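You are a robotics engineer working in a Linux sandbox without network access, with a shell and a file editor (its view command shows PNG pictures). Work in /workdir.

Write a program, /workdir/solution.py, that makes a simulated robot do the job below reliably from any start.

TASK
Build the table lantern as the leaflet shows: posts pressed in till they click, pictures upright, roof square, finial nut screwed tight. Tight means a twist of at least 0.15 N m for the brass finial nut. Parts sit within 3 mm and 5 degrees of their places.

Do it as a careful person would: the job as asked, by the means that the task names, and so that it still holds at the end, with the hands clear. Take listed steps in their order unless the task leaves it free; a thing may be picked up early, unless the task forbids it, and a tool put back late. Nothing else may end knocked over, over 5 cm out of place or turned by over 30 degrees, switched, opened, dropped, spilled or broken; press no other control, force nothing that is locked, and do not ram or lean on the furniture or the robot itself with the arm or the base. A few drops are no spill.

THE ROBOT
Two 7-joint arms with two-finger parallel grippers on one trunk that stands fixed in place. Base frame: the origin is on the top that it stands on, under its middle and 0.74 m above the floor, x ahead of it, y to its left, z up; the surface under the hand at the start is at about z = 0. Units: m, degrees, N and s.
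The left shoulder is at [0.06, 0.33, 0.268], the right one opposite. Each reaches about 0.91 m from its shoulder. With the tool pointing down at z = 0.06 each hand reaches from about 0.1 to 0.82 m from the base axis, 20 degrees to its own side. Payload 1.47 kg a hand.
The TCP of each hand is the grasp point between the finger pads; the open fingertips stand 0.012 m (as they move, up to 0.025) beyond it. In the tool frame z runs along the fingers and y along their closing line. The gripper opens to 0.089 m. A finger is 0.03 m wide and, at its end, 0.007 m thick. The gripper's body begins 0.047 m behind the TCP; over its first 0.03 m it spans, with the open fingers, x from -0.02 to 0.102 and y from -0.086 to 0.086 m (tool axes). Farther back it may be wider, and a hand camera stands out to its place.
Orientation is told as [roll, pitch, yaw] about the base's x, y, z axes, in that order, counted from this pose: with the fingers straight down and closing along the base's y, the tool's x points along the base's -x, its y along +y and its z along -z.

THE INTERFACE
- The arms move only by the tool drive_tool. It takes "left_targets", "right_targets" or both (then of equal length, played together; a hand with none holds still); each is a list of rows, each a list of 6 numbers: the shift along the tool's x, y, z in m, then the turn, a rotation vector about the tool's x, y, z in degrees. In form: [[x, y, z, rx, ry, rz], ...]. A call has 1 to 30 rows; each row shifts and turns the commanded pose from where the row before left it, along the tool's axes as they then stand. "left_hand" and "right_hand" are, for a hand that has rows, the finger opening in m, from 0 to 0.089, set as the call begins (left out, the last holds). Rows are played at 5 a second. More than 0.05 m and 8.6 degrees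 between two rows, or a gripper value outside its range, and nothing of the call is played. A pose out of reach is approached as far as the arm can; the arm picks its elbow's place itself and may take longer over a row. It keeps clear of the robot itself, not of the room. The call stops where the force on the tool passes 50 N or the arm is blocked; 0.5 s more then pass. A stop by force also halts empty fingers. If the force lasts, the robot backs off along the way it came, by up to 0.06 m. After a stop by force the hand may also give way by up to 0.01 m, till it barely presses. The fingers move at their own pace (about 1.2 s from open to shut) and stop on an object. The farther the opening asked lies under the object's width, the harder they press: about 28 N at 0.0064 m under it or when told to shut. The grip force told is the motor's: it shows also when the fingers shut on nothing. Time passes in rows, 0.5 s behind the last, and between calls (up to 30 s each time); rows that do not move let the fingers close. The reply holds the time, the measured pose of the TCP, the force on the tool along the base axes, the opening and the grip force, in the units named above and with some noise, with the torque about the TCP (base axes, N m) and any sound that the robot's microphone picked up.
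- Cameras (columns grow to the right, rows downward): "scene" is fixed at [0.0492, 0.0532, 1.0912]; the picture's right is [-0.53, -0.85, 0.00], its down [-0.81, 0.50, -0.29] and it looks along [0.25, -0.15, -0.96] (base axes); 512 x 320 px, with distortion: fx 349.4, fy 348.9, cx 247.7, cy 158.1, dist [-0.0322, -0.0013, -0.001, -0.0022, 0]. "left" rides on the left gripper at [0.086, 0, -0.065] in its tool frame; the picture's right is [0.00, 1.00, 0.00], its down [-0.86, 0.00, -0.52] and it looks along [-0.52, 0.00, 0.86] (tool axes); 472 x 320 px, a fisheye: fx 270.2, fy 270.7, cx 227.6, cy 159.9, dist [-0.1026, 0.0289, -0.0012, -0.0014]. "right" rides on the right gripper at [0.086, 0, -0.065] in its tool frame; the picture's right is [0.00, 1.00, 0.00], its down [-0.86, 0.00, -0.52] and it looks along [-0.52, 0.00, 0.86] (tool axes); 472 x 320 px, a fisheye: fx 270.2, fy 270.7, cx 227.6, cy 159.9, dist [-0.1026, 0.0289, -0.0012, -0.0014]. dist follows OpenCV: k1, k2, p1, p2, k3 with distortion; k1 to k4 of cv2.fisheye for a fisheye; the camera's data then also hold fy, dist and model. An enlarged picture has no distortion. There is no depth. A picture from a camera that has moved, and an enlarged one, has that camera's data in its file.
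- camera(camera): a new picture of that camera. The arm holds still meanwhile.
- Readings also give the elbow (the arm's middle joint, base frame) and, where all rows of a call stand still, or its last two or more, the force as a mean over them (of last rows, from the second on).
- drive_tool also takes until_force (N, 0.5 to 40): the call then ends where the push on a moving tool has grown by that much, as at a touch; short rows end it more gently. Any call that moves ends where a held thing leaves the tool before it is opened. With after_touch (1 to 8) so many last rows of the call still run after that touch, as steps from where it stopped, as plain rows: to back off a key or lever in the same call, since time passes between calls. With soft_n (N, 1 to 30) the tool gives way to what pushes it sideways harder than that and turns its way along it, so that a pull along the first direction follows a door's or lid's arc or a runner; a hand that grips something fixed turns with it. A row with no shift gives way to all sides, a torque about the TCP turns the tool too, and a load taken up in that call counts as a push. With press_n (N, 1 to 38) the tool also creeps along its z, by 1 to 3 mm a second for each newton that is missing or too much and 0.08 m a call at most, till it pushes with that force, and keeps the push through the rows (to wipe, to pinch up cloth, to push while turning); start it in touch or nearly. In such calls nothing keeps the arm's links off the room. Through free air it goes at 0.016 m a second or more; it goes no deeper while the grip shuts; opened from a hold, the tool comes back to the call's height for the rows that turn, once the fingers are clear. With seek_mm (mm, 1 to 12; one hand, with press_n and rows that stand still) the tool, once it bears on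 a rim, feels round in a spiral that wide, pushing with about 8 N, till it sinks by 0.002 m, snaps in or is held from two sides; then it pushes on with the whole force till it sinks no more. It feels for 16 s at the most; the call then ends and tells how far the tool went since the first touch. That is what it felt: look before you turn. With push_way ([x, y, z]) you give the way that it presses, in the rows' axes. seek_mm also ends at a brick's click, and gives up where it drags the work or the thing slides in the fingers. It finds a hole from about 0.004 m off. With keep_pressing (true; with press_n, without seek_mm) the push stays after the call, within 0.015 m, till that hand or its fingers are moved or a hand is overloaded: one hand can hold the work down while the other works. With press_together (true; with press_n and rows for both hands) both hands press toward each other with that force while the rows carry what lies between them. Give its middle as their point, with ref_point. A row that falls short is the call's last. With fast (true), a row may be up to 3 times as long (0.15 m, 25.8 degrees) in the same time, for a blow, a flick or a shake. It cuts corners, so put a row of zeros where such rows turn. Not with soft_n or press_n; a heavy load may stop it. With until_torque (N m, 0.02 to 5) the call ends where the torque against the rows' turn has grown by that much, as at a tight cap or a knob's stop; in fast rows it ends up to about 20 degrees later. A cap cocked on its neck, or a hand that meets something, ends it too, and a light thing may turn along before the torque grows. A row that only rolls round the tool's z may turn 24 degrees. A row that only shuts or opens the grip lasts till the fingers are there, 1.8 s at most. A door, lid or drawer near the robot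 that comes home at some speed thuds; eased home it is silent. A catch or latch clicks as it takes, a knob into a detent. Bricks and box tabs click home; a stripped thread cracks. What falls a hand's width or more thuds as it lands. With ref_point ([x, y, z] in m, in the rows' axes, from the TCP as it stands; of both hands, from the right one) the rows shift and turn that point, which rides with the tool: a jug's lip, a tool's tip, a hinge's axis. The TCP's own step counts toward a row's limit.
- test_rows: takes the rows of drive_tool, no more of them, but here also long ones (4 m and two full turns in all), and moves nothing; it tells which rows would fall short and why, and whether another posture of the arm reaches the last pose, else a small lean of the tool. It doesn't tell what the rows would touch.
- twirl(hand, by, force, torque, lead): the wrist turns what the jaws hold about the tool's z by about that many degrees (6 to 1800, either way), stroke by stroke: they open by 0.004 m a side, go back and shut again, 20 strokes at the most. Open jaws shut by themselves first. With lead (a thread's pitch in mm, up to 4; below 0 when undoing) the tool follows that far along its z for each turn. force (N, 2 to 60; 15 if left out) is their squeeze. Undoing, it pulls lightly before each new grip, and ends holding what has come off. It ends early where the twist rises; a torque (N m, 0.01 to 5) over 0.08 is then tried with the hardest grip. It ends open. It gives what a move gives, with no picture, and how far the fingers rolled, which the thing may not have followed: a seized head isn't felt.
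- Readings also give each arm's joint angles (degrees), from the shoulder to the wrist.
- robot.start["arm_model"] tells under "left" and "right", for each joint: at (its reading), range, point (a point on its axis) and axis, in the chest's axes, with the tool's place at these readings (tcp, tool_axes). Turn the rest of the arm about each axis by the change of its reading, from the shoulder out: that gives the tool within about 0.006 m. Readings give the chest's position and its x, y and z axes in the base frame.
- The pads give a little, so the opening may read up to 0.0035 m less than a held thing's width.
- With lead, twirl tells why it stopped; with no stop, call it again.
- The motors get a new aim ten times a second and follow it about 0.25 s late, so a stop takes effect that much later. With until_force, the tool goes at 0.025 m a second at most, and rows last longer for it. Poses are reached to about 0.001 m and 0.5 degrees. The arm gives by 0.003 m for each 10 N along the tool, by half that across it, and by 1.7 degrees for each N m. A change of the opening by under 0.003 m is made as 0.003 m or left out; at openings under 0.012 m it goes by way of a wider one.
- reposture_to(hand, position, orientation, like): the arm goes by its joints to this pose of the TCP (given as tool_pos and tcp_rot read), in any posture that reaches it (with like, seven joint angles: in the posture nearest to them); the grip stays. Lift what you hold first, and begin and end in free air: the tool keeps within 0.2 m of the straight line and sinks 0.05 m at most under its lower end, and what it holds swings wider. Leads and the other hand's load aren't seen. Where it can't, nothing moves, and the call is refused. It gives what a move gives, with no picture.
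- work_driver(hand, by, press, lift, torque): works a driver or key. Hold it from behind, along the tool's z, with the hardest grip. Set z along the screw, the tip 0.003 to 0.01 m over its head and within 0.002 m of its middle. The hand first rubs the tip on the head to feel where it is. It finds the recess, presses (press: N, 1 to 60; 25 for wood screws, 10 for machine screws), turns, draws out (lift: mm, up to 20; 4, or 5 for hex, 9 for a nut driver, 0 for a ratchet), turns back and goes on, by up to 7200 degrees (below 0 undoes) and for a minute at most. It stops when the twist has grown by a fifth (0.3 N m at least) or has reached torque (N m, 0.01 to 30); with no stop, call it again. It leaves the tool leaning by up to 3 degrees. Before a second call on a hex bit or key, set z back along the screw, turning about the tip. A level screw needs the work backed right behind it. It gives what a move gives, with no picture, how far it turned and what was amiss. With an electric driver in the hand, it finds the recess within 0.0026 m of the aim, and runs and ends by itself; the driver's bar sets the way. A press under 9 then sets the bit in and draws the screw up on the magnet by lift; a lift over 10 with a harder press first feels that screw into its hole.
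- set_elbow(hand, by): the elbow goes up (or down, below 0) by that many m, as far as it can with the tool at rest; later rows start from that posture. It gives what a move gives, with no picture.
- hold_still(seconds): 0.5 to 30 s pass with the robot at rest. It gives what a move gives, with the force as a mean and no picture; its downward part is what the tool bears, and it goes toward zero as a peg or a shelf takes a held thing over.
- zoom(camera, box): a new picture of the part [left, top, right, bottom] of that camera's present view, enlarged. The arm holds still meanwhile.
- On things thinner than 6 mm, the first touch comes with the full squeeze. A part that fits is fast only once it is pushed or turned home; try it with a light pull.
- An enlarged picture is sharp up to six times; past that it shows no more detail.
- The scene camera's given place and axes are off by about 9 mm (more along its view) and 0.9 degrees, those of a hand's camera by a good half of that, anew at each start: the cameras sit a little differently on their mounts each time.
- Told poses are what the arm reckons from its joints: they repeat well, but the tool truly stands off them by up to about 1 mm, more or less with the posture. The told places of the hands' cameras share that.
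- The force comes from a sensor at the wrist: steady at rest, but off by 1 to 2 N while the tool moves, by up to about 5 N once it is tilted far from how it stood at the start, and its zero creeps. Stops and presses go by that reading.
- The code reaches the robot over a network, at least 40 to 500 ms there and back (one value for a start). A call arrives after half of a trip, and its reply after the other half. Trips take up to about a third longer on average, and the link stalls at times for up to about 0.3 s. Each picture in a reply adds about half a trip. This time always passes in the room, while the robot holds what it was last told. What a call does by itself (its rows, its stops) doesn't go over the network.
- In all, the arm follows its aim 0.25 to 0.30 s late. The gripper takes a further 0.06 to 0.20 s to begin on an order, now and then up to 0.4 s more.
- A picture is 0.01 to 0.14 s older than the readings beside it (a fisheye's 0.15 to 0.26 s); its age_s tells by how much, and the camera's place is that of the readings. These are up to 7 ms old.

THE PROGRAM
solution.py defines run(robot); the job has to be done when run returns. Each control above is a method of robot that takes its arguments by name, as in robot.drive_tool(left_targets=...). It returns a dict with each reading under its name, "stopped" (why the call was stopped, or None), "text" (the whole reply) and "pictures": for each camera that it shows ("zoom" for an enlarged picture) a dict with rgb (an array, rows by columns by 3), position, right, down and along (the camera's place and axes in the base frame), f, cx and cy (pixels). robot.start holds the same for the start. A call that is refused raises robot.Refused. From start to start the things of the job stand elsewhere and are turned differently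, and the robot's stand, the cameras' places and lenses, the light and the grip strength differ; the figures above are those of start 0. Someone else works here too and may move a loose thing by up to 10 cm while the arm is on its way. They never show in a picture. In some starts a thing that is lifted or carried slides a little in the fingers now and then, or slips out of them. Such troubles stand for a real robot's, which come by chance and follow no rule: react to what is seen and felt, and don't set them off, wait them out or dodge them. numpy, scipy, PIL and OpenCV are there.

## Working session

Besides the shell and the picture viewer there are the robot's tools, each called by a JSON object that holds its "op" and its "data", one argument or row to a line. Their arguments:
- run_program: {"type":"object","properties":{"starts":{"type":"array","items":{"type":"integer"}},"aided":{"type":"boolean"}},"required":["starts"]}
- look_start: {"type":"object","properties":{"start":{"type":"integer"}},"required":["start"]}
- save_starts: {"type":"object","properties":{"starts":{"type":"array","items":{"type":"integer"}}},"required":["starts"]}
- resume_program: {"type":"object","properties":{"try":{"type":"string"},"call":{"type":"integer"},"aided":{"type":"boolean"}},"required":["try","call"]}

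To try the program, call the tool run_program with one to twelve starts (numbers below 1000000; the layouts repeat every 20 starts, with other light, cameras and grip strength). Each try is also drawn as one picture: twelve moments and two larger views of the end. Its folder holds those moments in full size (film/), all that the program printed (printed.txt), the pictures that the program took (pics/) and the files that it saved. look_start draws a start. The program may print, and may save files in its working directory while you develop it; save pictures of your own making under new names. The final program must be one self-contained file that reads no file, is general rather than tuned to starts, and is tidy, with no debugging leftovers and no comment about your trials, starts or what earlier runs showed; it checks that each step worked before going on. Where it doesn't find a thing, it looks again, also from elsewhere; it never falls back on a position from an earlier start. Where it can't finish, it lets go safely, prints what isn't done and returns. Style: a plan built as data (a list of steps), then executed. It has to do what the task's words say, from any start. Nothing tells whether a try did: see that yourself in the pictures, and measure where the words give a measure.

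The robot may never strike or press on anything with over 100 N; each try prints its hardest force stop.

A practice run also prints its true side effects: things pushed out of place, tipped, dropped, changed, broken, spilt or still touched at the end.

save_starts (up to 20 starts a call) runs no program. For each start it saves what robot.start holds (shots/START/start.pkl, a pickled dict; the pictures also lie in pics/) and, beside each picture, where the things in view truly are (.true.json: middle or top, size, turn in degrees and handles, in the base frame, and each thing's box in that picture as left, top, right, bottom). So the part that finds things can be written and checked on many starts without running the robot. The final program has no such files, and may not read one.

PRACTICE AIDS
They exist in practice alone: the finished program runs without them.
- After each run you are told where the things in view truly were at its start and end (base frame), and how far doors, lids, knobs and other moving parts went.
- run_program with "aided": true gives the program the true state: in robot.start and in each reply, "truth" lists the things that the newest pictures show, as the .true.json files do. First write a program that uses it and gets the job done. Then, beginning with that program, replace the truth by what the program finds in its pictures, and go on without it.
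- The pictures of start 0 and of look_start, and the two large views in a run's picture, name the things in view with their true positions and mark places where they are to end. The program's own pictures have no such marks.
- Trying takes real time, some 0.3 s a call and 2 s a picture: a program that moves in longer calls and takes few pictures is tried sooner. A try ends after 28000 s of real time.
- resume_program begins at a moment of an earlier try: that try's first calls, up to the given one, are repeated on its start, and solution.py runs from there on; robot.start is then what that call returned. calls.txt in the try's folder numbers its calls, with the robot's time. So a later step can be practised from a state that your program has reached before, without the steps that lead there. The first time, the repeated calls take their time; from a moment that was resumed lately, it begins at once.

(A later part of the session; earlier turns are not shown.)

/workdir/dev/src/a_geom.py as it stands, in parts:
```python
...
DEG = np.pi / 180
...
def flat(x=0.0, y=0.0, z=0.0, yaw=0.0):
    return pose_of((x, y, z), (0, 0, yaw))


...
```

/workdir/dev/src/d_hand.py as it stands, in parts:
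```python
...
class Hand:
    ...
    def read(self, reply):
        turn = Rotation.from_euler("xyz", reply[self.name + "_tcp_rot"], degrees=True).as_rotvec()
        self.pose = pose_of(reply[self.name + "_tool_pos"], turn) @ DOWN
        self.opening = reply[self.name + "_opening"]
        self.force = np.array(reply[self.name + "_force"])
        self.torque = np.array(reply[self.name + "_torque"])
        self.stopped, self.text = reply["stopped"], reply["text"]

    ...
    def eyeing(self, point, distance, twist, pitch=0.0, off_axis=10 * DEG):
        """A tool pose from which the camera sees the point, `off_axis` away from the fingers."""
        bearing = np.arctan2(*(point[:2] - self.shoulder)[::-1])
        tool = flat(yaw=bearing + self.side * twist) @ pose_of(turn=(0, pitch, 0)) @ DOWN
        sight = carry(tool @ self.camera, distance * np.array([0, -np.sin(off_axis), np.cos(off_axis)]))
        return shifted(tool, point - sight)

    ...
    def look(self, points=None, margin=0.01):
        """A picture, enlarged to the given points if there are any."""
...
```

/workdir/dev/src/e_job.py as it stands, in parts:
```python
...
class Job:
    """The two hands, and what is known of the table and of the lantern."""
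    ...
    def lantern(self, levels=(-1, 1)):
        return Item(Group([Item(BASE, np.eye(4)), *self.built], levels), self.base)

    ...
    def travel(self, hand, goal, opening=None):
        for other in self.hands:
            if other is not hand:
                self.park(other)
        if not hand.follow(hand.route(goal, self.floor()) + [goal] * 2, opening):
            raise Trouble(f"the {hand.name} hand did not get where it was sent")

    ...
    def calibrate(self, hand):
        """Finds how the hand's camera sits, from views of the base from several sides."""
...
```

```bash
cd /workdir && cat dev/src/d_hand.py
```

```text
# ---------------------------------------------------------------- a hand

STILL = [0.0] * 6
OPEN = 0.089


class Hand:
    """One arm with its gripper and its camera."""

    def __init__(self, robot, name):
        self.robot, self.name = robot, name
        self.side = 1 if name == "left" else -1
        self.shoulder = np.array([0.06, 0.33 * self.side])
        self.mount = np.zeros(6)
        self.read(robot.start)
        self.aim, self.readings = self.pose, 1
        picture = robot.start["pictures"][name]
        axes = Rotation.from_matrix(np.column_stack([picture["right"], picture["down"], picture["along"]]))
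        self.lens = View(picture, pose_of(picture["position"], axes.as_rotvec()), self.mount)
        self.camera = inverse(self.pose) @ self.lens.told
        self.load = None                # what it holds, as an Item in the tool's frame

    def read(self, reply):
        turn = Rotation.from_euler("xyz", reply[self.name + "_tcp_rot"], degrees=True).as_rotvec()
        self.pose = pose_of(reply[self.name + "_tool_pos"], turn) @ DOWN
        self.opening = reply[self.name + "_opening"]
        self.force = np.array(reply[self.name + "_force"])
        self.torque = np.array(reply[self.name + "_torque"])
        self.stopped, self.text = reply["stopped"], reply["text"]

    def held(self):
        return Item(self.load.shape, self.pose @ self.load.pose)

    def polar(self, tool):
        """A tool pose as radius, bearing and height from the shoulder, the wrist's twist, and the lean."""
        x, y = tool[:2, 3] - self.shoulder
        bearing, yaw = np.arctan2(y, x), yaw_of(tool @ DOWN)
        twist = (self.side * (yaw - bearing) + 20 * DEG) % (2 * np.pi) - 20 * DEG
        return np.array([np.hypot(x, y), bearing, tool[2, 3], twist, *turn_of(flat(yaw=-yaw) @ tool @ DOWN)])

    def from_polar(self, polar):
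        radius, bearing, z, twist = polar[:4]
        x, y = self.shoulder + radius * np.array([np.cos(bearing), np.sin(bearing)])
        return flat(x, y, z, bearing + self.side * twist) @ pose_of(turn=polar[4:]) @ DOWN

    def arc(self, start, goal, step=0.04):
        """Poses from start to goal that swing round the shoulder and keep the wrist within its range."""
        a, b = self.polar(start), self.polar(goal)
        d = b - a
        length = np.linalg.norm([d[0], d[1] * max(a[0], b[0]), d[2]])
        turning = np.hypot(d[1] + self.side * d[3], np.linalg.norm(d[4:]))
        count = int(np.ceil(max(length / step, turning / (7.5 * DEG), 1)))
        return [self.from_polar(a + d * k / count) for k in range(1, count + 1)]

    @staticmethod
    def straight(start, goal, step=0.02):
        shift, turn = goal[:3, 3] - start[:3, 3], turn_of(inverse(start) @ goal)
        count = int(np.ceil(max(np.linalg.norm(shift) / step, np.linalg.norm(turn) / (5 * DEG), 1)))
        return [shifted(start, shift * k / count) @ pose_of(turn=turn * k / count) for k in range(1, count + 1)]

    def rows_along(self, path):
        steps = [inverse(a) @ b for a, b in zip([self.aim] + path, path)]
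        return [[*map(float, step[:3, 3]), *map(float, turn_of(step) / DEG)] for step in steps]

    def follow(self, path, opening=None, **options):
        """Drives the tool through the poses. Tells whether it got to the last one.

        The rows count from the commanded pose, which is not told: `aim` keeps track of it.
        """
        if opening is not None:
            options[self.name + "_hand"] = float(np.clip(opening, 0, OPEN))
        for first in range(0, len(path), 30):
            start, part = self.aim, path[first:first + 30]
            self.read(self.robot.drive_tool(**{self.name + "_targets": self.rows_along(part)}, **options))
            if self.stopped and "as much as was asked" in self.stopped:
                way = part[-1][:3, 3] - start[:3, 3]
                self.aim = shifted(start, way * (way @ (self.pose - start)[:3, 3]) / (way @ way))
                return False
            miss = inverse(part[-1]) @ self.pose
            if self.stopped or np.linalg.norm(miss[:3, 3]) > 6 * MM or np.linalg.norm(turn_of(miss)) > 2 * DEG:
                self.aim, self.readings = self.pose, 1
                return False
            self.aim, self.readings = part[-1], self.readings + 1
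            if np.linalg.norm(self.force) < 3:
                share = 1 / min(self.readings, 6)
                self.aim = self.aim @ pose_of(miss[:3, 3] * share * 1.3, turn_of(miss) * share)
        return True

    def move(self, goal, step=0.02, rest=0, **options):
        return self.follow(self.straight(self.aim, goal, step) + [goal] * rest, **options)

    def sink(self, depth, force, step=0.004):
        """Goes straight down until the push grows by `force`, by `depth` at the most."""
        return self.move(raised(self.aim, -depth), step, until_force=force)

    def depth(self):
        """How far the fingers and what they hold reach below the TCP."""
        return max(0.0255, carry(self.load.pose, self.load.shape.points)[:, 2].max() if self.load else 0)

    def route(self, goal, floor):
        """Poses that lead to the goal: up, across with everything above the height `floor`, and down."""
        height = floor + self.depth()
        up, over = (raised(pose, max(0, height - pose[2, 3])) for pose in (self.aim, goal))
        rise = self.straight(self.aim, up, 0.03) if up[2, 3] > self.aim[2, 3] + 2 * MM else []
        return rise + self.arc(up, over) + self.straight(over, goal, 0.03)

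    def reaches(self, path):
        """Whether the arm can follow the path."""
        path = path[::-1][::max(1, len(path) // 8)][::-1]
        return "fall short" not in self.robot.test_rows(**{self.name + "_targets": self.rows_along(path)})["text"]

    def grip(self, opening):
        self.follow([self.aim] * 2, opening)

    def rest(self, seconds=0.5):
        self.read(self.robot.hold_still(seconds=seconds))

    def eyeing(self, point, distance, twist, pitch=0.0, off_axis=10 * DEG):
        """A tool pose from which the camera sees the point, `off_axis` away from the fingers."""
        bearing = np.arctan2(*(point[:2] - self.shoulder)[::-1])
        tool = flat(yaw=bearing + self.side * twist) @ pose_of(turn=(0, pitch, 0)) @ DOWN
        sight = carry(tool @ self.camera, distance * np.array([0, -np.sin(off_axis), np.cos(off_axis)]))
        return shifted(tool, point - sight)

    def view_from(self, tool):
        """The camera's model for a tool pose, good for projecting only."""
        self.lens.told = tool @ self.camera
        self.lens.set_mount(self.mount)
        return self.lens

    def look(self, points=None, margin=0.01):
        """A picture, enlarged to the given points if there are any."""
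        if points is None:
            picture = self.robot.camera(camera=self.name)["pictures"][self.name]
        else:
            lens = self.view_from(self.pose)
            pixels = np.clip(lens.project(points), 0, lens.size)
            half = max(30, np.ptp(pixels, axis=0).max() / 2 + margin / lens.pixel_size(points.mean(axis=0)))
            half = np.minimum(half, lens.size / 2)
            middle = np.clip((pixels.min(axis=0) + pixels.max(axis=0)) / 2, half, lens.size - half)
            box = [int(v) for v in (*(middle - half), *(middle + half))]
            picture = self.robot.zoom(camera=self.name, box=box)["pictures"]["zoom"]
        return View(picture, self.pose @ self.camera, self.mount, [Item(finger_shape(self.opening), self.pose)])
```

```bash
cd /workdir && cat dev/src/e_job.py dev/src/z_dev.py
```

```text
# ---------------------------------------------------------------- the job

# width: between the fingers; grip: height of the TCP on the part; gap: opening for the approach;
# period: the turn after which the part is the same; grip_yaws: the turns at which it can be taken
Kind = namedtuple("Kind", "name shape width grip gap period grip_yaws")
ANY_YAW = np.arange(24) * 15 * DEG
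KINDS = {kind.name: kind for kind in [
    Kind("socket", SOCKET, 0.046, 0.0405, 0.070, 15 * DEG, ANY_YAW),
    Kind("candle", CANDLE, 0.037, 0.060, 0.060, 15 * DEG, ANY_YAW),
    Kind("post", POST, 0.018, 0.134, 0.040, QUARTER, ANY_YAW[::6]),
    Kind("panel", PANEL, 0.004, 0.127, 0.024, np.pi, ANY_YAW[::12]),
    Kind("frame", FRAME, 0.006, 0.047, 0.030, QUARTER, ANY_YAW[::6]),
    Kind("roof", ROOF, 0.030, 0.054, 0.055, QUARTER, ANY_YAW[::6]),
    Kind("nut", NUT, 0.026, 0.028, 0.050, 15 * DEG, ANY_YAW),
]}

# seat: the part's place on the base; entry: how far above its seat it first meets the lantern
Step = namedtuple("Step", "name kind seat entry fasten")


class Job:
    """The two hands, and what is known of the table and of the lantern."""

    def __init__(self, robot):
        self.robot = robot
        self.hands = [Hand(robot, "left"), Hand(robot, "right")]
        self.loose = []                 # Items on the table
        self.base = None                # pose of the lantern's base
        self.built = []                 # Items on the base, in its frame

    def lantern(self, levels=(-1, 1)):
        return Item(Group([Item(BASE, np.eye(4)), *self.built], levels), self.base)

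    def things(self, but=None):
        return [item for item in self.loose if item is not but] + ([] if self.base is None else [self.lantern()])

    def obstacles(self, near, but=None):
        points = np.vstack([carry(pose, shape.skin) for shape, pose in self.things(but)] + [near[:3, 3] - [0, 0, 1]])
        return points[np.hypot(*(points[:, :2] - near[:2, 3]).T) < 0.15]

    def floor(self):
        """The height above which a hand may travel."""
        return max(0.183, self.lantern().shape.top) + 0.03

    # ------------------------------------------------------------ getting about

    def travel(self, hand, goal, opening=None):
        for other in self.hands:
            if other is not hand:
                self.park(other)
        if not hand.follow(hand.route(goal, self.floor()) + [goal] * 2, opening):
            raise Trouble(f"the {hand.name} hand did not get where it was sent")

    def park(self, hand):
        twist = np.clip(hand.polar(hand.aim)[3], 60 * DEG, 200 * DEG)
        goal = hand.from_polar([0.33, hand.side * 50 * DEG, 0.33, twist, 0, 0, 0])
        if apart(hand.pose, goal) > 0.03:
            hand.follow(hand.route(goal, self.floor()))

    def calibrate(self, hand):
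        """Finds how the hand's camera sits, from views of the base from several sides."""
        views, poses = [], []
        for twist, distance, pitch in [(50, 0.40, 0), (110, 0.3, 0), (170, 0.29, 20), (230, 0.29, 0)]:
            self.travel(hand, hand.eyeing(carry(self.base, (0, 0, 0.03)), distance, twist * DEG, pitch * DEG))
            view = hand.look(carry(self.base, BASE.points), 0.015)
            found = fit([view], self.lantern(), {0: 0.015, 1: 0.015, 2: 0.01, 5: 4 * DEG}, self.loose, (0, 0, 0.03))
            views.append(view)
            poses.append(found.pose)
        hand.mount, self.base, misfit = calibrate(views, poses)
        print("CAL", hand.name, np.round(hand.mount[:3] * 1e3, 2), np.round(hand.mount[3:] / DEG, 2), show(self.base), misfit)

    # ------------------------------------------------------------ taking a part

    def awkwardness(self, hand, tool, opening, obstacles):
        """The cost of a tool pose, from its nearness to things and from the turn of the wrist."""
        twist = hand.polar(tool)[3]
        if not 25 * DEG < twist < 335 * DEG:
            return np.inf
        room = room_for(tool, opening, obstacles)
        return (abs(twist - hand.polar(hand.aim)[3]) + abs(twist - 150 * DEG)) * MM + max(0, 0.012 - room) * (1 if room else 3)

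    def grasps(self, kind, item):
        """Hands and tool poses for taking the item, the best first."""
        obstacles, ranked = self.obstacles(item.pose, item), []
        for hand in self.hands:
            near, far = sorted(np.hypot(*(pose[:2, 3] - hand.shoulder)) for pose in (item.pose, self.base))
            stretch = 0.05 * far + max(0, far - 0.55) + max(0, 0.17 - near) + 0.01 * apart(hand.pose, self.base)
            for yaw in kind.grip_yaws:
                tool = item.pose @ flat(z=kind.grip, yaw=yaw) @ DOWN
                ranked.append((stretch + self.awkwardness(hand, tool, kind.gap, obstacles), hand, tool))
        return [entry for entry in sorted(ranked, key=lambda entry: entry[0]) if np.isfinite(entry[0])]

    def choose(self, kind):
        """The part to take next, with the hand and the tool pose for it."""
        options = [(*grasp, item) for item in self.loose if item.shape is kind.shape for grasp in self.grasps(kind, item)]
        for _, hand, tool, item in sorted(options, key=lambda option: option[0])[:12]:
            for other in self.hands:
                if other is not hand:
                    self.park(other)
            if hand.reaches(hand.route(tool, self.floor())):
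                return item, hand, tool
        raise Trouble(f"no {kind.name} is within reach")

    def take(self, kind):
        item, hand, tool = self.choose(kind)
        grasp = inverse(item.pose) @ tool
        clear = kind.shape.top - kind.grip + 0.035
        self.travel(hand, raised(tool, clear + 0.04), kind.gap)
        spans = {0: 0.012, 1: 0.012}
        spans.update({5: 6 * DEG} if kind.period > 45 * DEG else {})
        spans.update({3: 3 * DEG} if kind.shape is PANEL else {})
        view = hand.look(carry(item.pose, kind.shape.points), 0.015)
        found = fit([view], item, spans, self.things(item), (0, 0, min(kind.shape.top, kind.grip + 0.02)))
        if found.score < 0.4:
            raise Trouble(f"the {kind.name} is not where it was")
        tool = found.pose @ grasp
        hand.move(tool @ flat(z=-clear))
        if not hand.move(tool, until_force=6):
            raise Trouble(f"the fingers met something on the way to the {kind.name}")
        hand.grip(0)
        if abs(hand.opening - kind.width + 1.5 * MM) > 3.5 * MM:
            raise Trouble(f"the fingers did not close on the {kind.name}")
        x, _, z = carry(inverse(hand.pose) @ found.pose, (0, 0, kind.grip))
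        hand.load = Item(kind.shape, pose_of((x, 0, z)) @ inverse(grasp))
        print("    load offset", np.round(carry(inverse(hand.pose) @ found.pose, (0, 0, kind.grip)) * 1e3, 1))
        self.loose = [other for other in self.loose if other is not item]
        hand.move(hand.aim @ flat(z=-0.03), 0.008)
        return hand

    # ------------------------------------------------------------ putting it in

    def choose_seat(self, hand, step):
        """Of the part's equal turns on its seat, the one that suits the hand best."""
        obstacles = self.obstacles(self.base @ step.seat)
        seats = [step.seat @ flat(yaw=yaw) for yaw in np.arange(0, 359 * DEG, step.kind.period)]
        return min(seats, key=lambda seat: self.awkwardness(
            hand, raised(self.base @ seat @ inverse(hand.load.pose), -0.008), step.kind.gap, obstacles))

    def check_load(self, hand, kind):
        """Measures how the part sits in the fingers."""
        if hand.opening < kind.width - 3.8 * MM:
            raise Trouble(f"the {kind.name} slipped out of the fingers")
        view = hand.look(carry(hand.held().pose, kind.shape.points), 0.012)
        grasp = inverse(hand.load.pose)
        yaw = yaw_of(grasp @ DOWN)
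        body = Group([Item(kind.shape, flat(yaw=-yaw))])
        spans = {0: 0.4 * MM if kind.shape in (PANEL, NUT) else 2 * MM, 1: 1.5 * MM, 2: 0.015}
        spans.update({4: 2 * DEG} if kind.shape in (POST, PANEL) else {})
        spans.update({5: 3 * DEG} if kind.shape in (FRAME, ROOF) else {})
        start = hand.held().pose @ flat(z=-0.008, yaw=yaw)
        found = fit([view], Item(body, start), spans, (), (0, 0, kind.grip))
        seen = inverse(hand.pose) @ found.pose @ flat(yaw=-yaw)
        print("    in hand: foot moved", np.round((seen[:3, 3] - hand.load.pose[:3, 3]) * 1e3, 1), np.round(turn_of(seen @ grasp) / DEG, 1))
        if found.score > 0.4:
            seen[1, 3] = hand.load.pose[1, 3]
            if lean_of(grasp @ seen) < 2 * DEG and 4 in spans:
                seen[:3, :3] = hand.load.pose[:3, :3]
            hand.load = Item(kind.shape, seen)

    def check_lantern(self, hand, level):
        """Measures where the lantern stands, by its edges at about the given height."""
        lantern = self.lantern((min(level, 0.185) - 0.02, level + 0.02))
        corners = carry(self.base, block(0.068, 0.068, min(level, 0.185), level))
        view = hand.look(corners, 0.005)
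        others = self.loose + ([hand.held()] if hand.load else [])
        found = fit([view], lantern, {0: 5 * MM, 1: 5 * MM, 5: 2 * DEG}, others, (0, 0, level))
        if found.score < 0.4:
            raise Trouble("the lantern is not where it was")
        self.base = found.pose

    def put(self, hand, step):
        kind, seat = step.kind, self.choose_seat(hand, step)
        level = step.seat[2, 3] + step.entry
        hover = raised(self.base @ seat @ inverse(hand.load.pose), step.entry + 0.035)
        self.travel(hand, hover @ flat(x=-LOOK_BACK.get(kind.name, 0)))
        self.check_load(hand, kind)
        self.check_lantern(hand, level)
        goal = self.base @ seat @ inverse(hand.load.pose)
        if kind.name in LOOK_BACK:
            hand.move(raised(goal, step.entry + 0.03))
        hand.move(raised(goal, step.entry + 0.006), 0.01)
        for tap, shift in enumerate(TAPS):
            if tap:
                hand.follow([raised(hand.aim, 3 * MM), shifted(goal, (*shift, hand.aim[2, 3] - goal[2, 3] + 3 * MM))])
            self.report(hand, seat, "above")
            for force in (4, 9):
                hand.sink(self.gap(hand, seat) + 8 * MM, force, 0.005 if step.entry > 0.05 else 0.004)
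                self.report(hand, seat, "touch")
                if self.gap(hand, seat) < 4 * MM or kind.shape is NUT:
                    return seat
                if tap and self.gap(hand, seat) > step.entry - 1 * MM:
                    break
        raise Trouble(f"the {step.name} does not go in")

    def gap(self, hand, seat):
        """How far the held part is above its seat."""
        return hand.held().pose[2, 3] - seat[2, 3]

    def report(self, hand, seat, what):
        print("   ", what, show(inverse(self.base @ seat) @ hand.held().pose))

    def let_go(self, hand, step, seat):
        hand.grip(step.kind.gap)
        hand.load = None
        self.built.append(Item(step.kind.shape, seat))
        hand.move(raised(hand.aim, step.kind.shape.top - step.kind.grip + 0.08), 0.025, rest=2)
        item = Item(step.kind.shape, self.base @ seat)
        view = hand.look(carry(item.pose, item.shape.points), 0.01)
        others = [Item(BASE, self.base)] + [Item(shape, self.base @ pose) for shape, pose in self.built[:-1]]
        spans = {0: 4 * MM, 1: 4 * MM, 2: 4 * MM}
        spans.update({5: 5 * DEG} if step.kind.period > 45 * DEG else {})
        fit([view], item, spans, others, (0, 0, item.shape.top))


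LOOK_BACK = {"frame": 0.05, "roof": 0.08}


TAPS = np.vstack([(0, 0), ring(1.0 * MM, 0, 5)[[0, 2, 4, 1, 3], :2], ring(2.2 * MM, 0, 9)[:, :2]])


def place(job, hand, step, seat):
    pass


def click(job, hand, step, seat):
    for force in (19, 25, 33):
        hand.sink(0.04, force, 0.002)
        job.report(hand, seat, "pressed")
        if "snap" in hand.text or "click" in hand.text:
            return
    raise Trouble(f"the {step.name} does not click")


PLAN = [
    Step("socket", KINDS["socket"], flat(z=0.014), 0.016, place),
    Step("candle", KINDS["candle"], flat(z=0.018), 0.030, place),
    *[Step(f"post {k + 1}", KINDS["post"], flat(0.05 * i, 0.05 * j, 0.016), 0.014, click)
      for k, (i, j) in enumerate(CORNERS)],
    *[Step(f"panel {k + 1}", KINDS["panel"], flat(yaw=k * QUARTER) @ flat(0, 0.05, 0.030), 0.153, place)
      for k in range(4)],
    Step("top frame", KINDS["frame"], flat(z=0.170), 0.013, place),
    Step("roof", KINDS["roof"], flat(z=0.186), 0.056, place),
    Step("finial nut", KINDS["nut"], flat(z=0.230), 0.012, place),
]




# ================================================================ DEV ONLY
import pickle as _pk, os as _os, time as _time
_fit, _n = fit, [0]
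def overlay(view, item, others=(), col=(0, 255, 0), im=None):
    if im is None: im = cv2.resize((255 * (view.rgb / 255.) ** 0.7).astype('uint8'), None, fx=1.5, fy=1.5, interpolation=cv2.INTER_CUBIC)
    e = view.visible_edges(item, others)
    for u in view.project(carry(item.pose, e[:, :3])):
        cv2.circle(im, tuple(int(round((c * 1.5 + .25) * 16)) for c in u), 18, col, -1, cv2.LINE_AA, 4)
    return im
def shape_name(s):
    if isinstance(s, Group): return '+'.join(dict.fromkeys(shape_name(i.shape)[:4] for i in s.items))
    return next((k for k, v in globals().items() if v is s), '?')
def show(p): return f"[{p[0,3]*1e3:.1f} {p[1,3]*1e3:.1f} {p[2,3]*1e3:.1f} | {np.round(turn_of(flat(yaw=-yaw_of(p))@p)[:2]/DEG,1)} yaw {yaw_of(p)/DEG:.1f}]"
SAVE_FITS = True
def fit(views, item, spans, others=(), pivot=(0, 0, 0), search=True):
    r = _fit(views, item, spans, others, pivot, search)
    if SAVE_FITS and getattr(views[0], 'tag', None) is not None:
        tag = views[0].tag; _n[0] += 1
        d = inverse(item.pose) @ r.pose; piv = np.array(pivot, float)
        print(f"    fit {tag} {shape_name(item.shape)} {show(r.pose)} d={np.round((carry(d,piv)-piv)*1e3,1)} {np.round(turn_of(d)/DEG,1)} score {r.score:.2f} n {r.count}")
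        _os.makedirs('fits', exist_ok=True)
        name = f'fits/{tag}.jpg'
        if _os.path.exists(name): name = f'fits/{tag}_{_n[0]}.jpg'
        cv2.imwrite(name, overlay(views[0], Item(item.shape, r.pose), others)[..., ::-1])
    return r
_look = Hand.look
def _look2(self, *a, **k):
    v = _look(self, *a, **k); v.tag = self.robot.n; return v
Hand.look = _look2
class Spy:
    def __init__(s, robot):
        s._r = robot; s.start = robot.start; s.Refused = robot.Refused; s.n = 0; s.truth = {}
        s.f = open('log.pkl', 'wb'); _pk.dump(('start', {}, robot.start), s.f)
    def __getattr__(s, name):
        def call(**k):
            try: r = getattr(s._r, name)(**k)
            except s.Refused as e:
                _pk.dump((name, k, ('refused', str(e))), s.f); s.f.flush(); print('   REFUSED', name, e); raise
            s.n += 1; _pk.dump((name, k, r), s.f); s.f.flush()
            if 'truth' in r: s.last_truth = r['truth']
            if name == 'test_rows' and 'every row' not in r['text']: print(f'  #{s.n} test:', r['text'][:260])
            if name not in ('zoom', 'camera', 'test_rows'):
                h = k.get('hand') or ('left' if 'left_targets' in k else 'right' if 'right_targets' in k else getattr(s, 'h', 'left')); s.h = h
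                opts = ' '.join(f'{a}={round(b,4) if isinstance(b,float) else b}' for a, b in k.items() if not a.endswith('targets') and a != 'hand')
                extra = ' / '.join(l for l in r['text'].split('\n') if not l.startswith(('left_', 'right_', 'chest', 'clock', 'left joints', 'right joints')))
                extra = extra.replace("the force on the tool changed by as much as was asked", "FORCE").replace("; the commanded pose now lies on the row's line, as far along as the tool got", "")
                print(f"  #{s.n} {r['clock']:.0f}s {name[:5]} {h[0]}{len(k.get(h+'_targets',[]))} {opts} p={np.round(np.array(r[h+'_tool_pos'])*1e3,1).tolist()} r={r[h+'_tcp_rot']} F={r[h+'_force']} T={r[h+'_torque']} o={r[h+'_opening']*1e3:.1f} g={r[h+'_gripper_force']} {extra}".replace(', ', ','))
            return r
        return call
def _dump(items): return [(shape_name(s), p) for s, p in items]
def _undump(items): return [Item(globals()[s], p) for s, p in items]
def save_job(job, name, **more):
    _os.makedirs('states', exist_ok=True)
    _pk.dump(dict(n=job.robot.n, base=job.base, loose=_dump(job.loose), built=_dump(job.built), more=more,
                  hands=[dict(mount=h.mount, aim=h.aim, trust=h.readings, camera=h.camera, load=h.load and _dump([h.load])) for h in job.hands]), open(f'states/{name}.pkl', 'wb'))
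    print(f'=== state {name} at call {job.robot.n}')
def load_job(robot, path, start):
    st = _pk.load(open(path, 'rb')); now = robot.start
    robot.start = _pk.load(open(f'/workdir/shots/{start % 20}/start.pkl', 'rb')) if isinstance(start, int) else _pk.load(open(start, 'rb'))[2]
    job = Job(robot); job.base, job.loose, job.built = st['base'], _undump(st['loose']), _undump(st['built']); robot.n = st['n']
    for h, d in zip(job.hands, st['hands']):
        h.read(now); h.mount, h.aim, h.readings, h.camera, h.load = d['mount'], d['aim'], d['trust'], d['camera'], d['load'] and _undump(d['load'])[0]
    return job, st['more']
_run = run
def run(robot):
    t = _time.process_time()
    try: _run(Spy(robot))
    finally:
        print('cpu', round(_time.process_time() - t))
```

```bash
cd /workdir && cat dev/off.py dev/truth.py dev/lay.py dev/m2.py dev/m5.py dev/mont.py dev/build.py dev/pr.py; ls shots/0 shots/0/pics; cat shots/3/pics/000_scene.true.json | head -60
```

```text
"""offline helpers: load the current source and logs"""
import glob,pickle,sys,json,os
sys.path.insert(0,'/workdir/dev')
exec(''.join(open(p).read() for p in sorted(glob.glob('/workdir/dev/src/[a-y]_*.py'))))
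from mont import mont
def overlay(view, item, others=(), col=(0, 255, 0), im=None, k=1.5):
    if im is None: im = cv2.resize((255 * (view.rgb / 255.) ** 0.7).astype('uint8'), None, fx=k, fy=k, interpolation=cv2.INTER_CUBIC)
    e = view.visible_edges(item, others)
    for u in view.project(carry(item.pose, e[:, :3])):
        cv2.circle(im, tuple(int(round((c * k + (k-1)/2) * 16)) for c in u), 18, col, -1, cv2.LINE_AA, 4)
    return im
def show(p): return f"[{p[0,3]*1e3:.1f} {p[1,3]*1e3:.1f} {p[2,3]*1e3:.1f} | {np.round(turn_of(flat(yaw=-yaw_of(p))@p)[:2]/DEG,2)} yaw {yaw_of(p)/DEG:.2f}]"
def log(run):
    f=open(f'/workdir/runs/{run}/log.pkl','rb'); out=[]
    while True:
        try: r=pickle.load(f)
        except EOFError: return out
        if not isinstance(r[2],tuple): out.append(r)
class Fake:
    def __init__(s,start): s.start=start
def view_of(L,n,name,mount):
    h=Hand(Fake(L[0][2]),name); h.mount=np.array(mount)
    k=n-1
    while name+'_tool_pos' not in L[k][2] or L[k][0] in('zoom','camera'): k-=1
    h.read(L[k][2]); p=list(L[n][2]['pictures'].values())[0]
    return View(p,h.pose@h.camera,h.mount,[Item(finger_shape(h.opening),h.pose)]),h
NAMES={'lantern base':BASE,'brass candle socket':SOCKET,'battery candle':CANDLE,'lantern post':POST,'painted panel':PANEL,'lantern top frame':FRAME,'lantern roof':ROOF,'brass finial nut':NUT,'post holder':POST_HOLDER,'panel holder':PANEL_HOLDER,'leaflet':LEAFLET}
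import json,glob
def truth_items(start=0):
    out={}
    for f in glob.glob(f'/workdir/shots/{start%20}/pics/*.true.json'):
      for t in json.load(open(f))['things']:
        out[t['name'],tuple(t['centre'])]=Item(NAMES[t['name']],flat(*t['centre'][:2],t['foot_top_z'][0],(t['yaw']+90*(t['name']=='leaflet'))*DEG))
    return list(out.values())
import json,glob,numpy as np
def things(s):
    out={}
    for f in glob.glob(f'/workdir/shots/{s}/pics/*.true.json'):
        for t in json.load(open(f))['things']: out[(t['name'],tuple(t['centre']))]=t
    return list(out.values())
if __name__=='__main__':
  for s in range(20):
    T=things(s); L=np.array([.06,.33]); R=np.array([.06,-.33])
    def d(n,S): 
        v=[np.hypot(*(np.array(t['centre'][:2])-S)) for t in T if t['name']==n]
        return f"{min(v):.2f}-{max(v):.2f}" if len(v)>1 else f"{v[0]:.2f}" if v else '  - '
    b=[t for t in T if t['name']=='lantern base']
    print(s,'base',b[0]['centre'][:2] if b else None,'L',d('lantern base',L),'R',d('lantern base',R),'| post L',d('lantern post',L),'R',d('lantern post',R),'| pan R',d('painted panel',R),'| fr',d('lantern top frame',R),'roof',d('lantern roof',R),'| so',d('brass candle socket',L),d('brass candle socket',R),'ca',d('battery candle',L),d('battery candle',R),'nut',d('brass finial nut',L),d('brass finial nut',R))
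def run(robot):
    job=Job(robot); T=truth_items(0)
    job.base=next(i.pose for i in T if i.shape is BASE); job.loose=[i for i in T if i.shape is not BASE]
    for h in job.hands[::-1]: job.calibrate(h)
    save_job(job,'cal')
    for k,step in enumerate(PLAN[:-1]):
        print('STEP',step.name)
        h=job.take(step.kind); seat=job.put(h,step); step.fasten(job,h,step,seat); job.let_go(h,step,seat)
        save_job(job,f's{k}')
def run(robot):
    job,more=load_job(robot,'/workdir/runs/012_start0/states/nut.pkl',0)
    h=job.hands[0]; seat=more['seat']; robot.n=326
    def see():
        it=Item(NUT,flat(.311,-.115,0.232)); v=h.look(carry(it.pose,NUT.points),0.015); fit([v],it,{0:.003,1:.003,2:.008},pivot=(0,0,.02))
    for k in range(2):
        r=robot.twirl(hand=h.name,by=900,force=15,torque=0.25,lead=1.0); h.read(r); print({k:v for k,v in r.items() if not k.startswith(('left','right','chest','text'))}); see()
    h.aim=h.pose; h.readings=1
    h.move(raised(h.aim,0.06),rest=2); job.park(h); print(robot.hold_still(seconds=0.5)['left_joint angles'])
import sys
from PIL import Image, ImageDraw
def mont(files,out='/workdir/v/a.png',cols=3,rot=0,size=472,gain=1.0):
    import numpy as np
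    rows=(len(files)+cols-1)//cols
    W=Image.new('RGB',(size*cols,size*rows))
    for i,f in enumerate(files):
        im=Image.open(f).convert('RGB') if isinstance(f,str) else Image.fromarray(f)
        if rot: im=im.rotate(rot)
        if gain!=1: im=Image.fromarray((255*(np.asarray(im)/255.)**(1/gain)).astype('uint8'))
        s=size/max(im.size)
        if s!=1: im=im.resize((int(im.size[0]*s),int(im.size[1]*s)),Image.LANCZOS)
        if isinstance(f,str): ImageDraw.Draw(im).text((2,2),f.split('/')[-1],fill=(0,255,255))
        W.paste(im,(size*(i%cols),size*(i//cols)))
    W.save(out)
if __name__=='__main__':
    import argparse
    a=argparse.ArgumentParser(); a.add_argument('d'); a.add_argument('n',nargs='+'); a.add_argument('-o',default='a'); a.add_argument('-c',type=int,default=3); a.add_argument('-r',type=int,default=0); a.add_argument('-s',type=int,default=472); a.add_argument('-g',type=float,default=1)
    a=a.parse_args()
    mont([f'{a.d}/{n}'+('' if "." in n else '.png') for n in a.n],f'/workdir/v/{a.o}.png',a.c,a.r,a.s,a.g)
import sys,glob
parts=sorted(glob.glob('/workdir/dev/src/[a-y]_*.py'))
src=''.join(open(p).read() for p in parts)
extra=[a for a in sys.argv[1:] if a.endswith('.py')]
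for e in extra: src+='\n'+open(e).read()
if 'final' not in sys.argv: src+=open('/workdir/dev/src/z_dev.py').read()
compile(src,'solution.py','exec')
open('/workdir/solution.py','w').write(src)
print('built',len(src.split('\n')),'lines')
import sys,re
run=sys.argv[1]; a=sys.argv[2] if len(sys.argv)>2 else None; b=sys.argv[3] if len(sys.argv)>3 else None
import glob
t=open(glob.glob(f'/workdir/runs/{run}*/printed.txt')[0]).read()
if a and a!='-': t=t[t.index(a):]
if b and b!='-': t=t[:t.index(b,1)]
brief='-b' in sys.argv
for l in t.split('\n'):
    if brief and l.startswith('  #') and not re.search('press|seek|stopped|sound|click|thud|test|twirl',l): continue
    l=re.sub(r' T=\[[^]]*\]','',l) if brief else l
    print(l.strip().replace('stopped in ','').replace(' (left hand)','').replace(' (right hand)','')[:300])
shots/0:
pics
start.pkl

shots/0/pics:
000_left.json
000_left.png
000_left.true.json
000_right.json
000_right.png
000_right.true.json
000_scene.json
000_scene.png
000_scene.true.json
{"time_s": 0.0, "things": [{"name": "lantern base", "centre": [0.284, -0.016, 0.015], "size": [0.15, 0.15, 0.03], "yaw": -130.0, "tilt": 0, "foot_top_z": [0.0, 0.03], "box": [269, 176, 369, 228]}, {"name": "painted panel", "centre": [0.231, -0.211, 0.076], "size": [0.089, 0.004, 0.139], "yaw": -90.0, "tilt": 2, "foot_top_z": [0.006, 0.145], "box": [359, 115, 370, 172]}, {"name": "painted panel", "centre": [0.275, -0.211, 0.076], "size": [0.089, 0.004, 0.139], "yaw": -90.0, "tilt": 2, "foot_top_z": [0.006, 0.145], "box": [338, 113, 354, 169]}, {"name": "painted panel", "centre": [0.323, -0.211, 0.076], "size": [0.089, 0.004, 0.139], "yaw": -90.0, "tilt": 2, "foot_top_z": [0.006, 0.145], "box": [319, 111, 334, 167]}, {"name": "painted panel", "centre": [0.371, -0.211, 0.076], "size":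 [0.089, 0.004, 0.139], "yaw": -90.0, "tilt": 2, "foot_top_z": [0.006, 0.145], "box": [300, 110, 316, 163]}, {"name": "brass candle socket", "centre": [0.38, 0.204, 0.017], "size": [0.046, 0.046, 0.034], "yaw": 70.0, "tilt": 0, "foot_top_z": [0.0, 0.034], "box": [213, 223, 240, 252]}, {"name": "battery candle", "centre": [0.304, 0.338, 0.04], "size": [0.037, 0.037, 0.08], "yaw": -99.0, "tilt": 0, "foot_top_z": [0.0, 0.08], "box": [214, 255, 242, 311]}, {"name": "lantern top frame", "centre": [0.298, -0.44, 0.036], "size": [0.128, 0.128, 0.072], "yaw": 104.0, "tilt": 0, "foot_top_z": [0.0, 0.072], "box": [333, 122, 380, 155]}, {"name": "lantern roof", "centre": [0.603, -0.381, 0.022], "size": [0.15, 0.15, 0.044], "yaw": 5.0, "tilt": 0, "foot_top_z": [0.0, 0.044], "box": [232, 125, 283, 150]}, {"name": "lantern post", "centre": [0.496, 0.264, 0.092], "size": [0.018, 0.018, 0.167], "yaw": -100.0, "tilt": 0, "foot_top_z": [0.008, 0.175], "box": [135, 154, 159, 240]}, {"name": "lantern post", "centre": [0.487, 0.214, 0.092], "size": [0.018, 0.018, 0.167], "yaw": -100.0, "tilt": 0, "foot_top_z": [0.008, 0.175], "box": [158, 145, 179, 228]}, {"name": "lantern post", "centre": [0.479, 0.165, 0.092], "size": [0.018, 0.018, 0.167], "yaw": -100.0, "tilt": 0, "foot_top_z": [0.008, 0.175], "box": [180, 139, 198, 217]}, {"name": "lantern post", "centre": [0.47, 0.116, 0.092], "size": [0.018, 0.018, 0.167], "yaw": -100.0, "tilt": 0, "foot_top_z": [0.008, 0.175], "box": [198, 132, 214, 208]}, {"name": "brass finial nut", "centre": [0.123, 0.125, 0.015], "size": [0.026, 0.026, 0.03], "yaw": 123.0, "tilt": 0, "foot_top_z": [0.0, 0.03], "box": [375, 244, 379, 258]}, {"name": "leaflet", "centre": [0.654, 0.0, 0.133], "size": [0.42, 0.193, 0.265], "yaw": -90.0, "tilt": 0, "foot_top_z": [0.0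, 0.265], "box": [66, 58, 242, 227]}, {"name": "post holder", "centre": [0.483, 0.19, 0.011], "size": [0.2, 0.06, 0.022], "yaw": -100.0, "tilt": 0, "foot_top_z": [0.0, 0.022], "box": [129, 200, 227, 259]}]}
```

```bash
cd /workdir && python3 - <<'E'
import cv2,numpy as np
ims=[cv2.imread(f'shots/{s}/pics/000_scene.png') for s in range(12)]
ims=[cv2.resize(i,(512,320)) for i in ims]
cv2.imwrite('v/a.png',np.vstack([np.hstack(ims[i:i+3]) for i in range(0,12,3)]))
E
```

```text
(no output)
```

View /workdir/v/a.png

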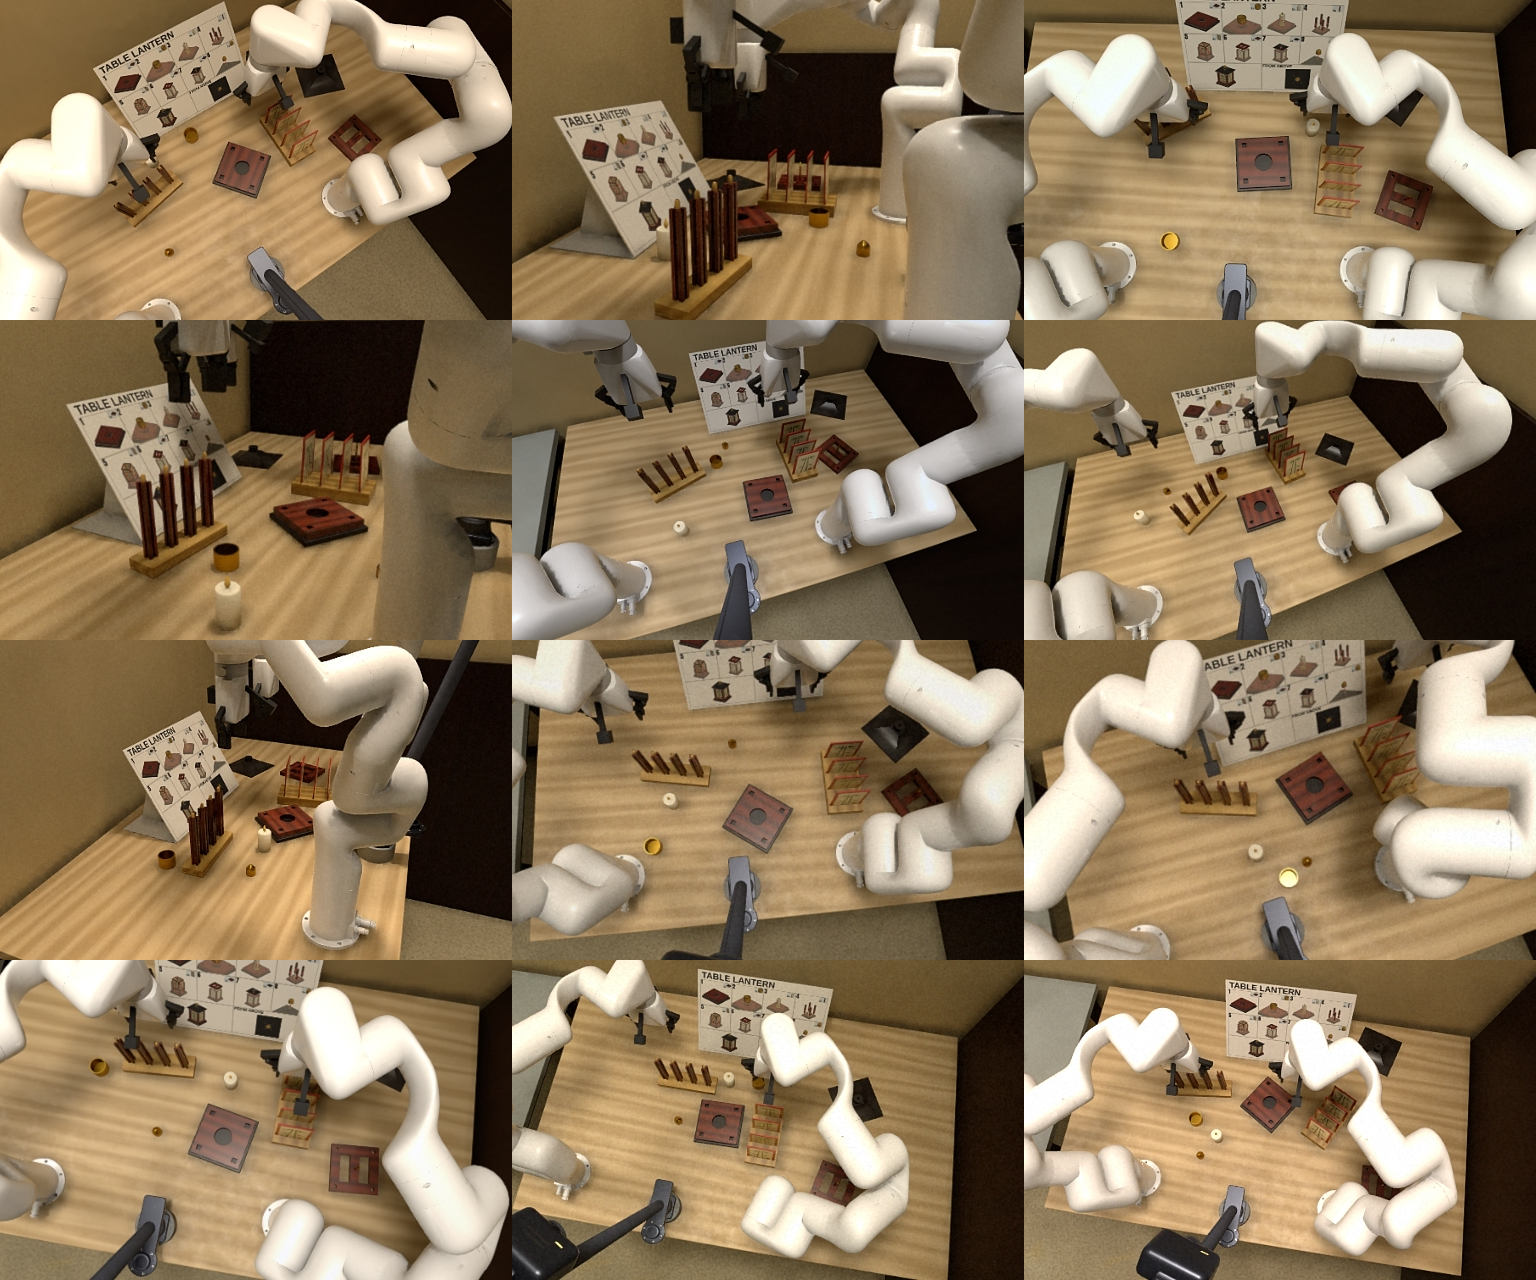

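```bash
cd /workdir && python3 - <<'E'
import re
p='dev/src/e_job.py'; s=open(p).read()
s=s.replace("return max(0.183, self.lantern().shape.top) + 0.03","return max(0.183, 0 if self.base is None else self.lantern().shape.top) + 0.03")
open(p,'w').write(s)
E
cat > dev/m6.py <<'E'
STATIONS = {"left": [(0.33, 0.0, 50), (0.27, 0.22, 100), (0.40, 0.18, 175), (0.36, -0.05, 215)],
            "right": [(0.34, -0.18, 50), (0.30, -0.42, 95), (0.48, -0.50, 150), (0.38, -0.25, 200)]}
def run(robot):
    job=Job(robot); T={}; V=[]
    for h in job.hands[::-1]:
        for x,y,tw in STATIONS[h.name]:
            try: job.travel(h,h.eyeing(np.array([x,y,0]),0.5,tw*DEG,20*DEG))
            except Trouble as e: print('TROUBLE',e)
            v=h.look(); V.append((h.name,robot.n))
            for t in robot.last_truth: T[t['name'],tuple(t['centre'])]=t
    b=next(t for t in T.values() if t['name']=='lantern base')
    job.base=flat(*b['centre'][:2],0,b['yaw']*DEG)
    for h in job.hands:
        try: job.calibrate(h)
        except Trouble as e: print('TROUBLE',e)
    _pk.dump(dict(V=V,T=list(T.values()),mount={h.name:h.mount for h in job.hands}),open('survey.pkl','wb'))
E
python3 dev/build.py dev/m6.py
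```

```text
built 919 lines
```

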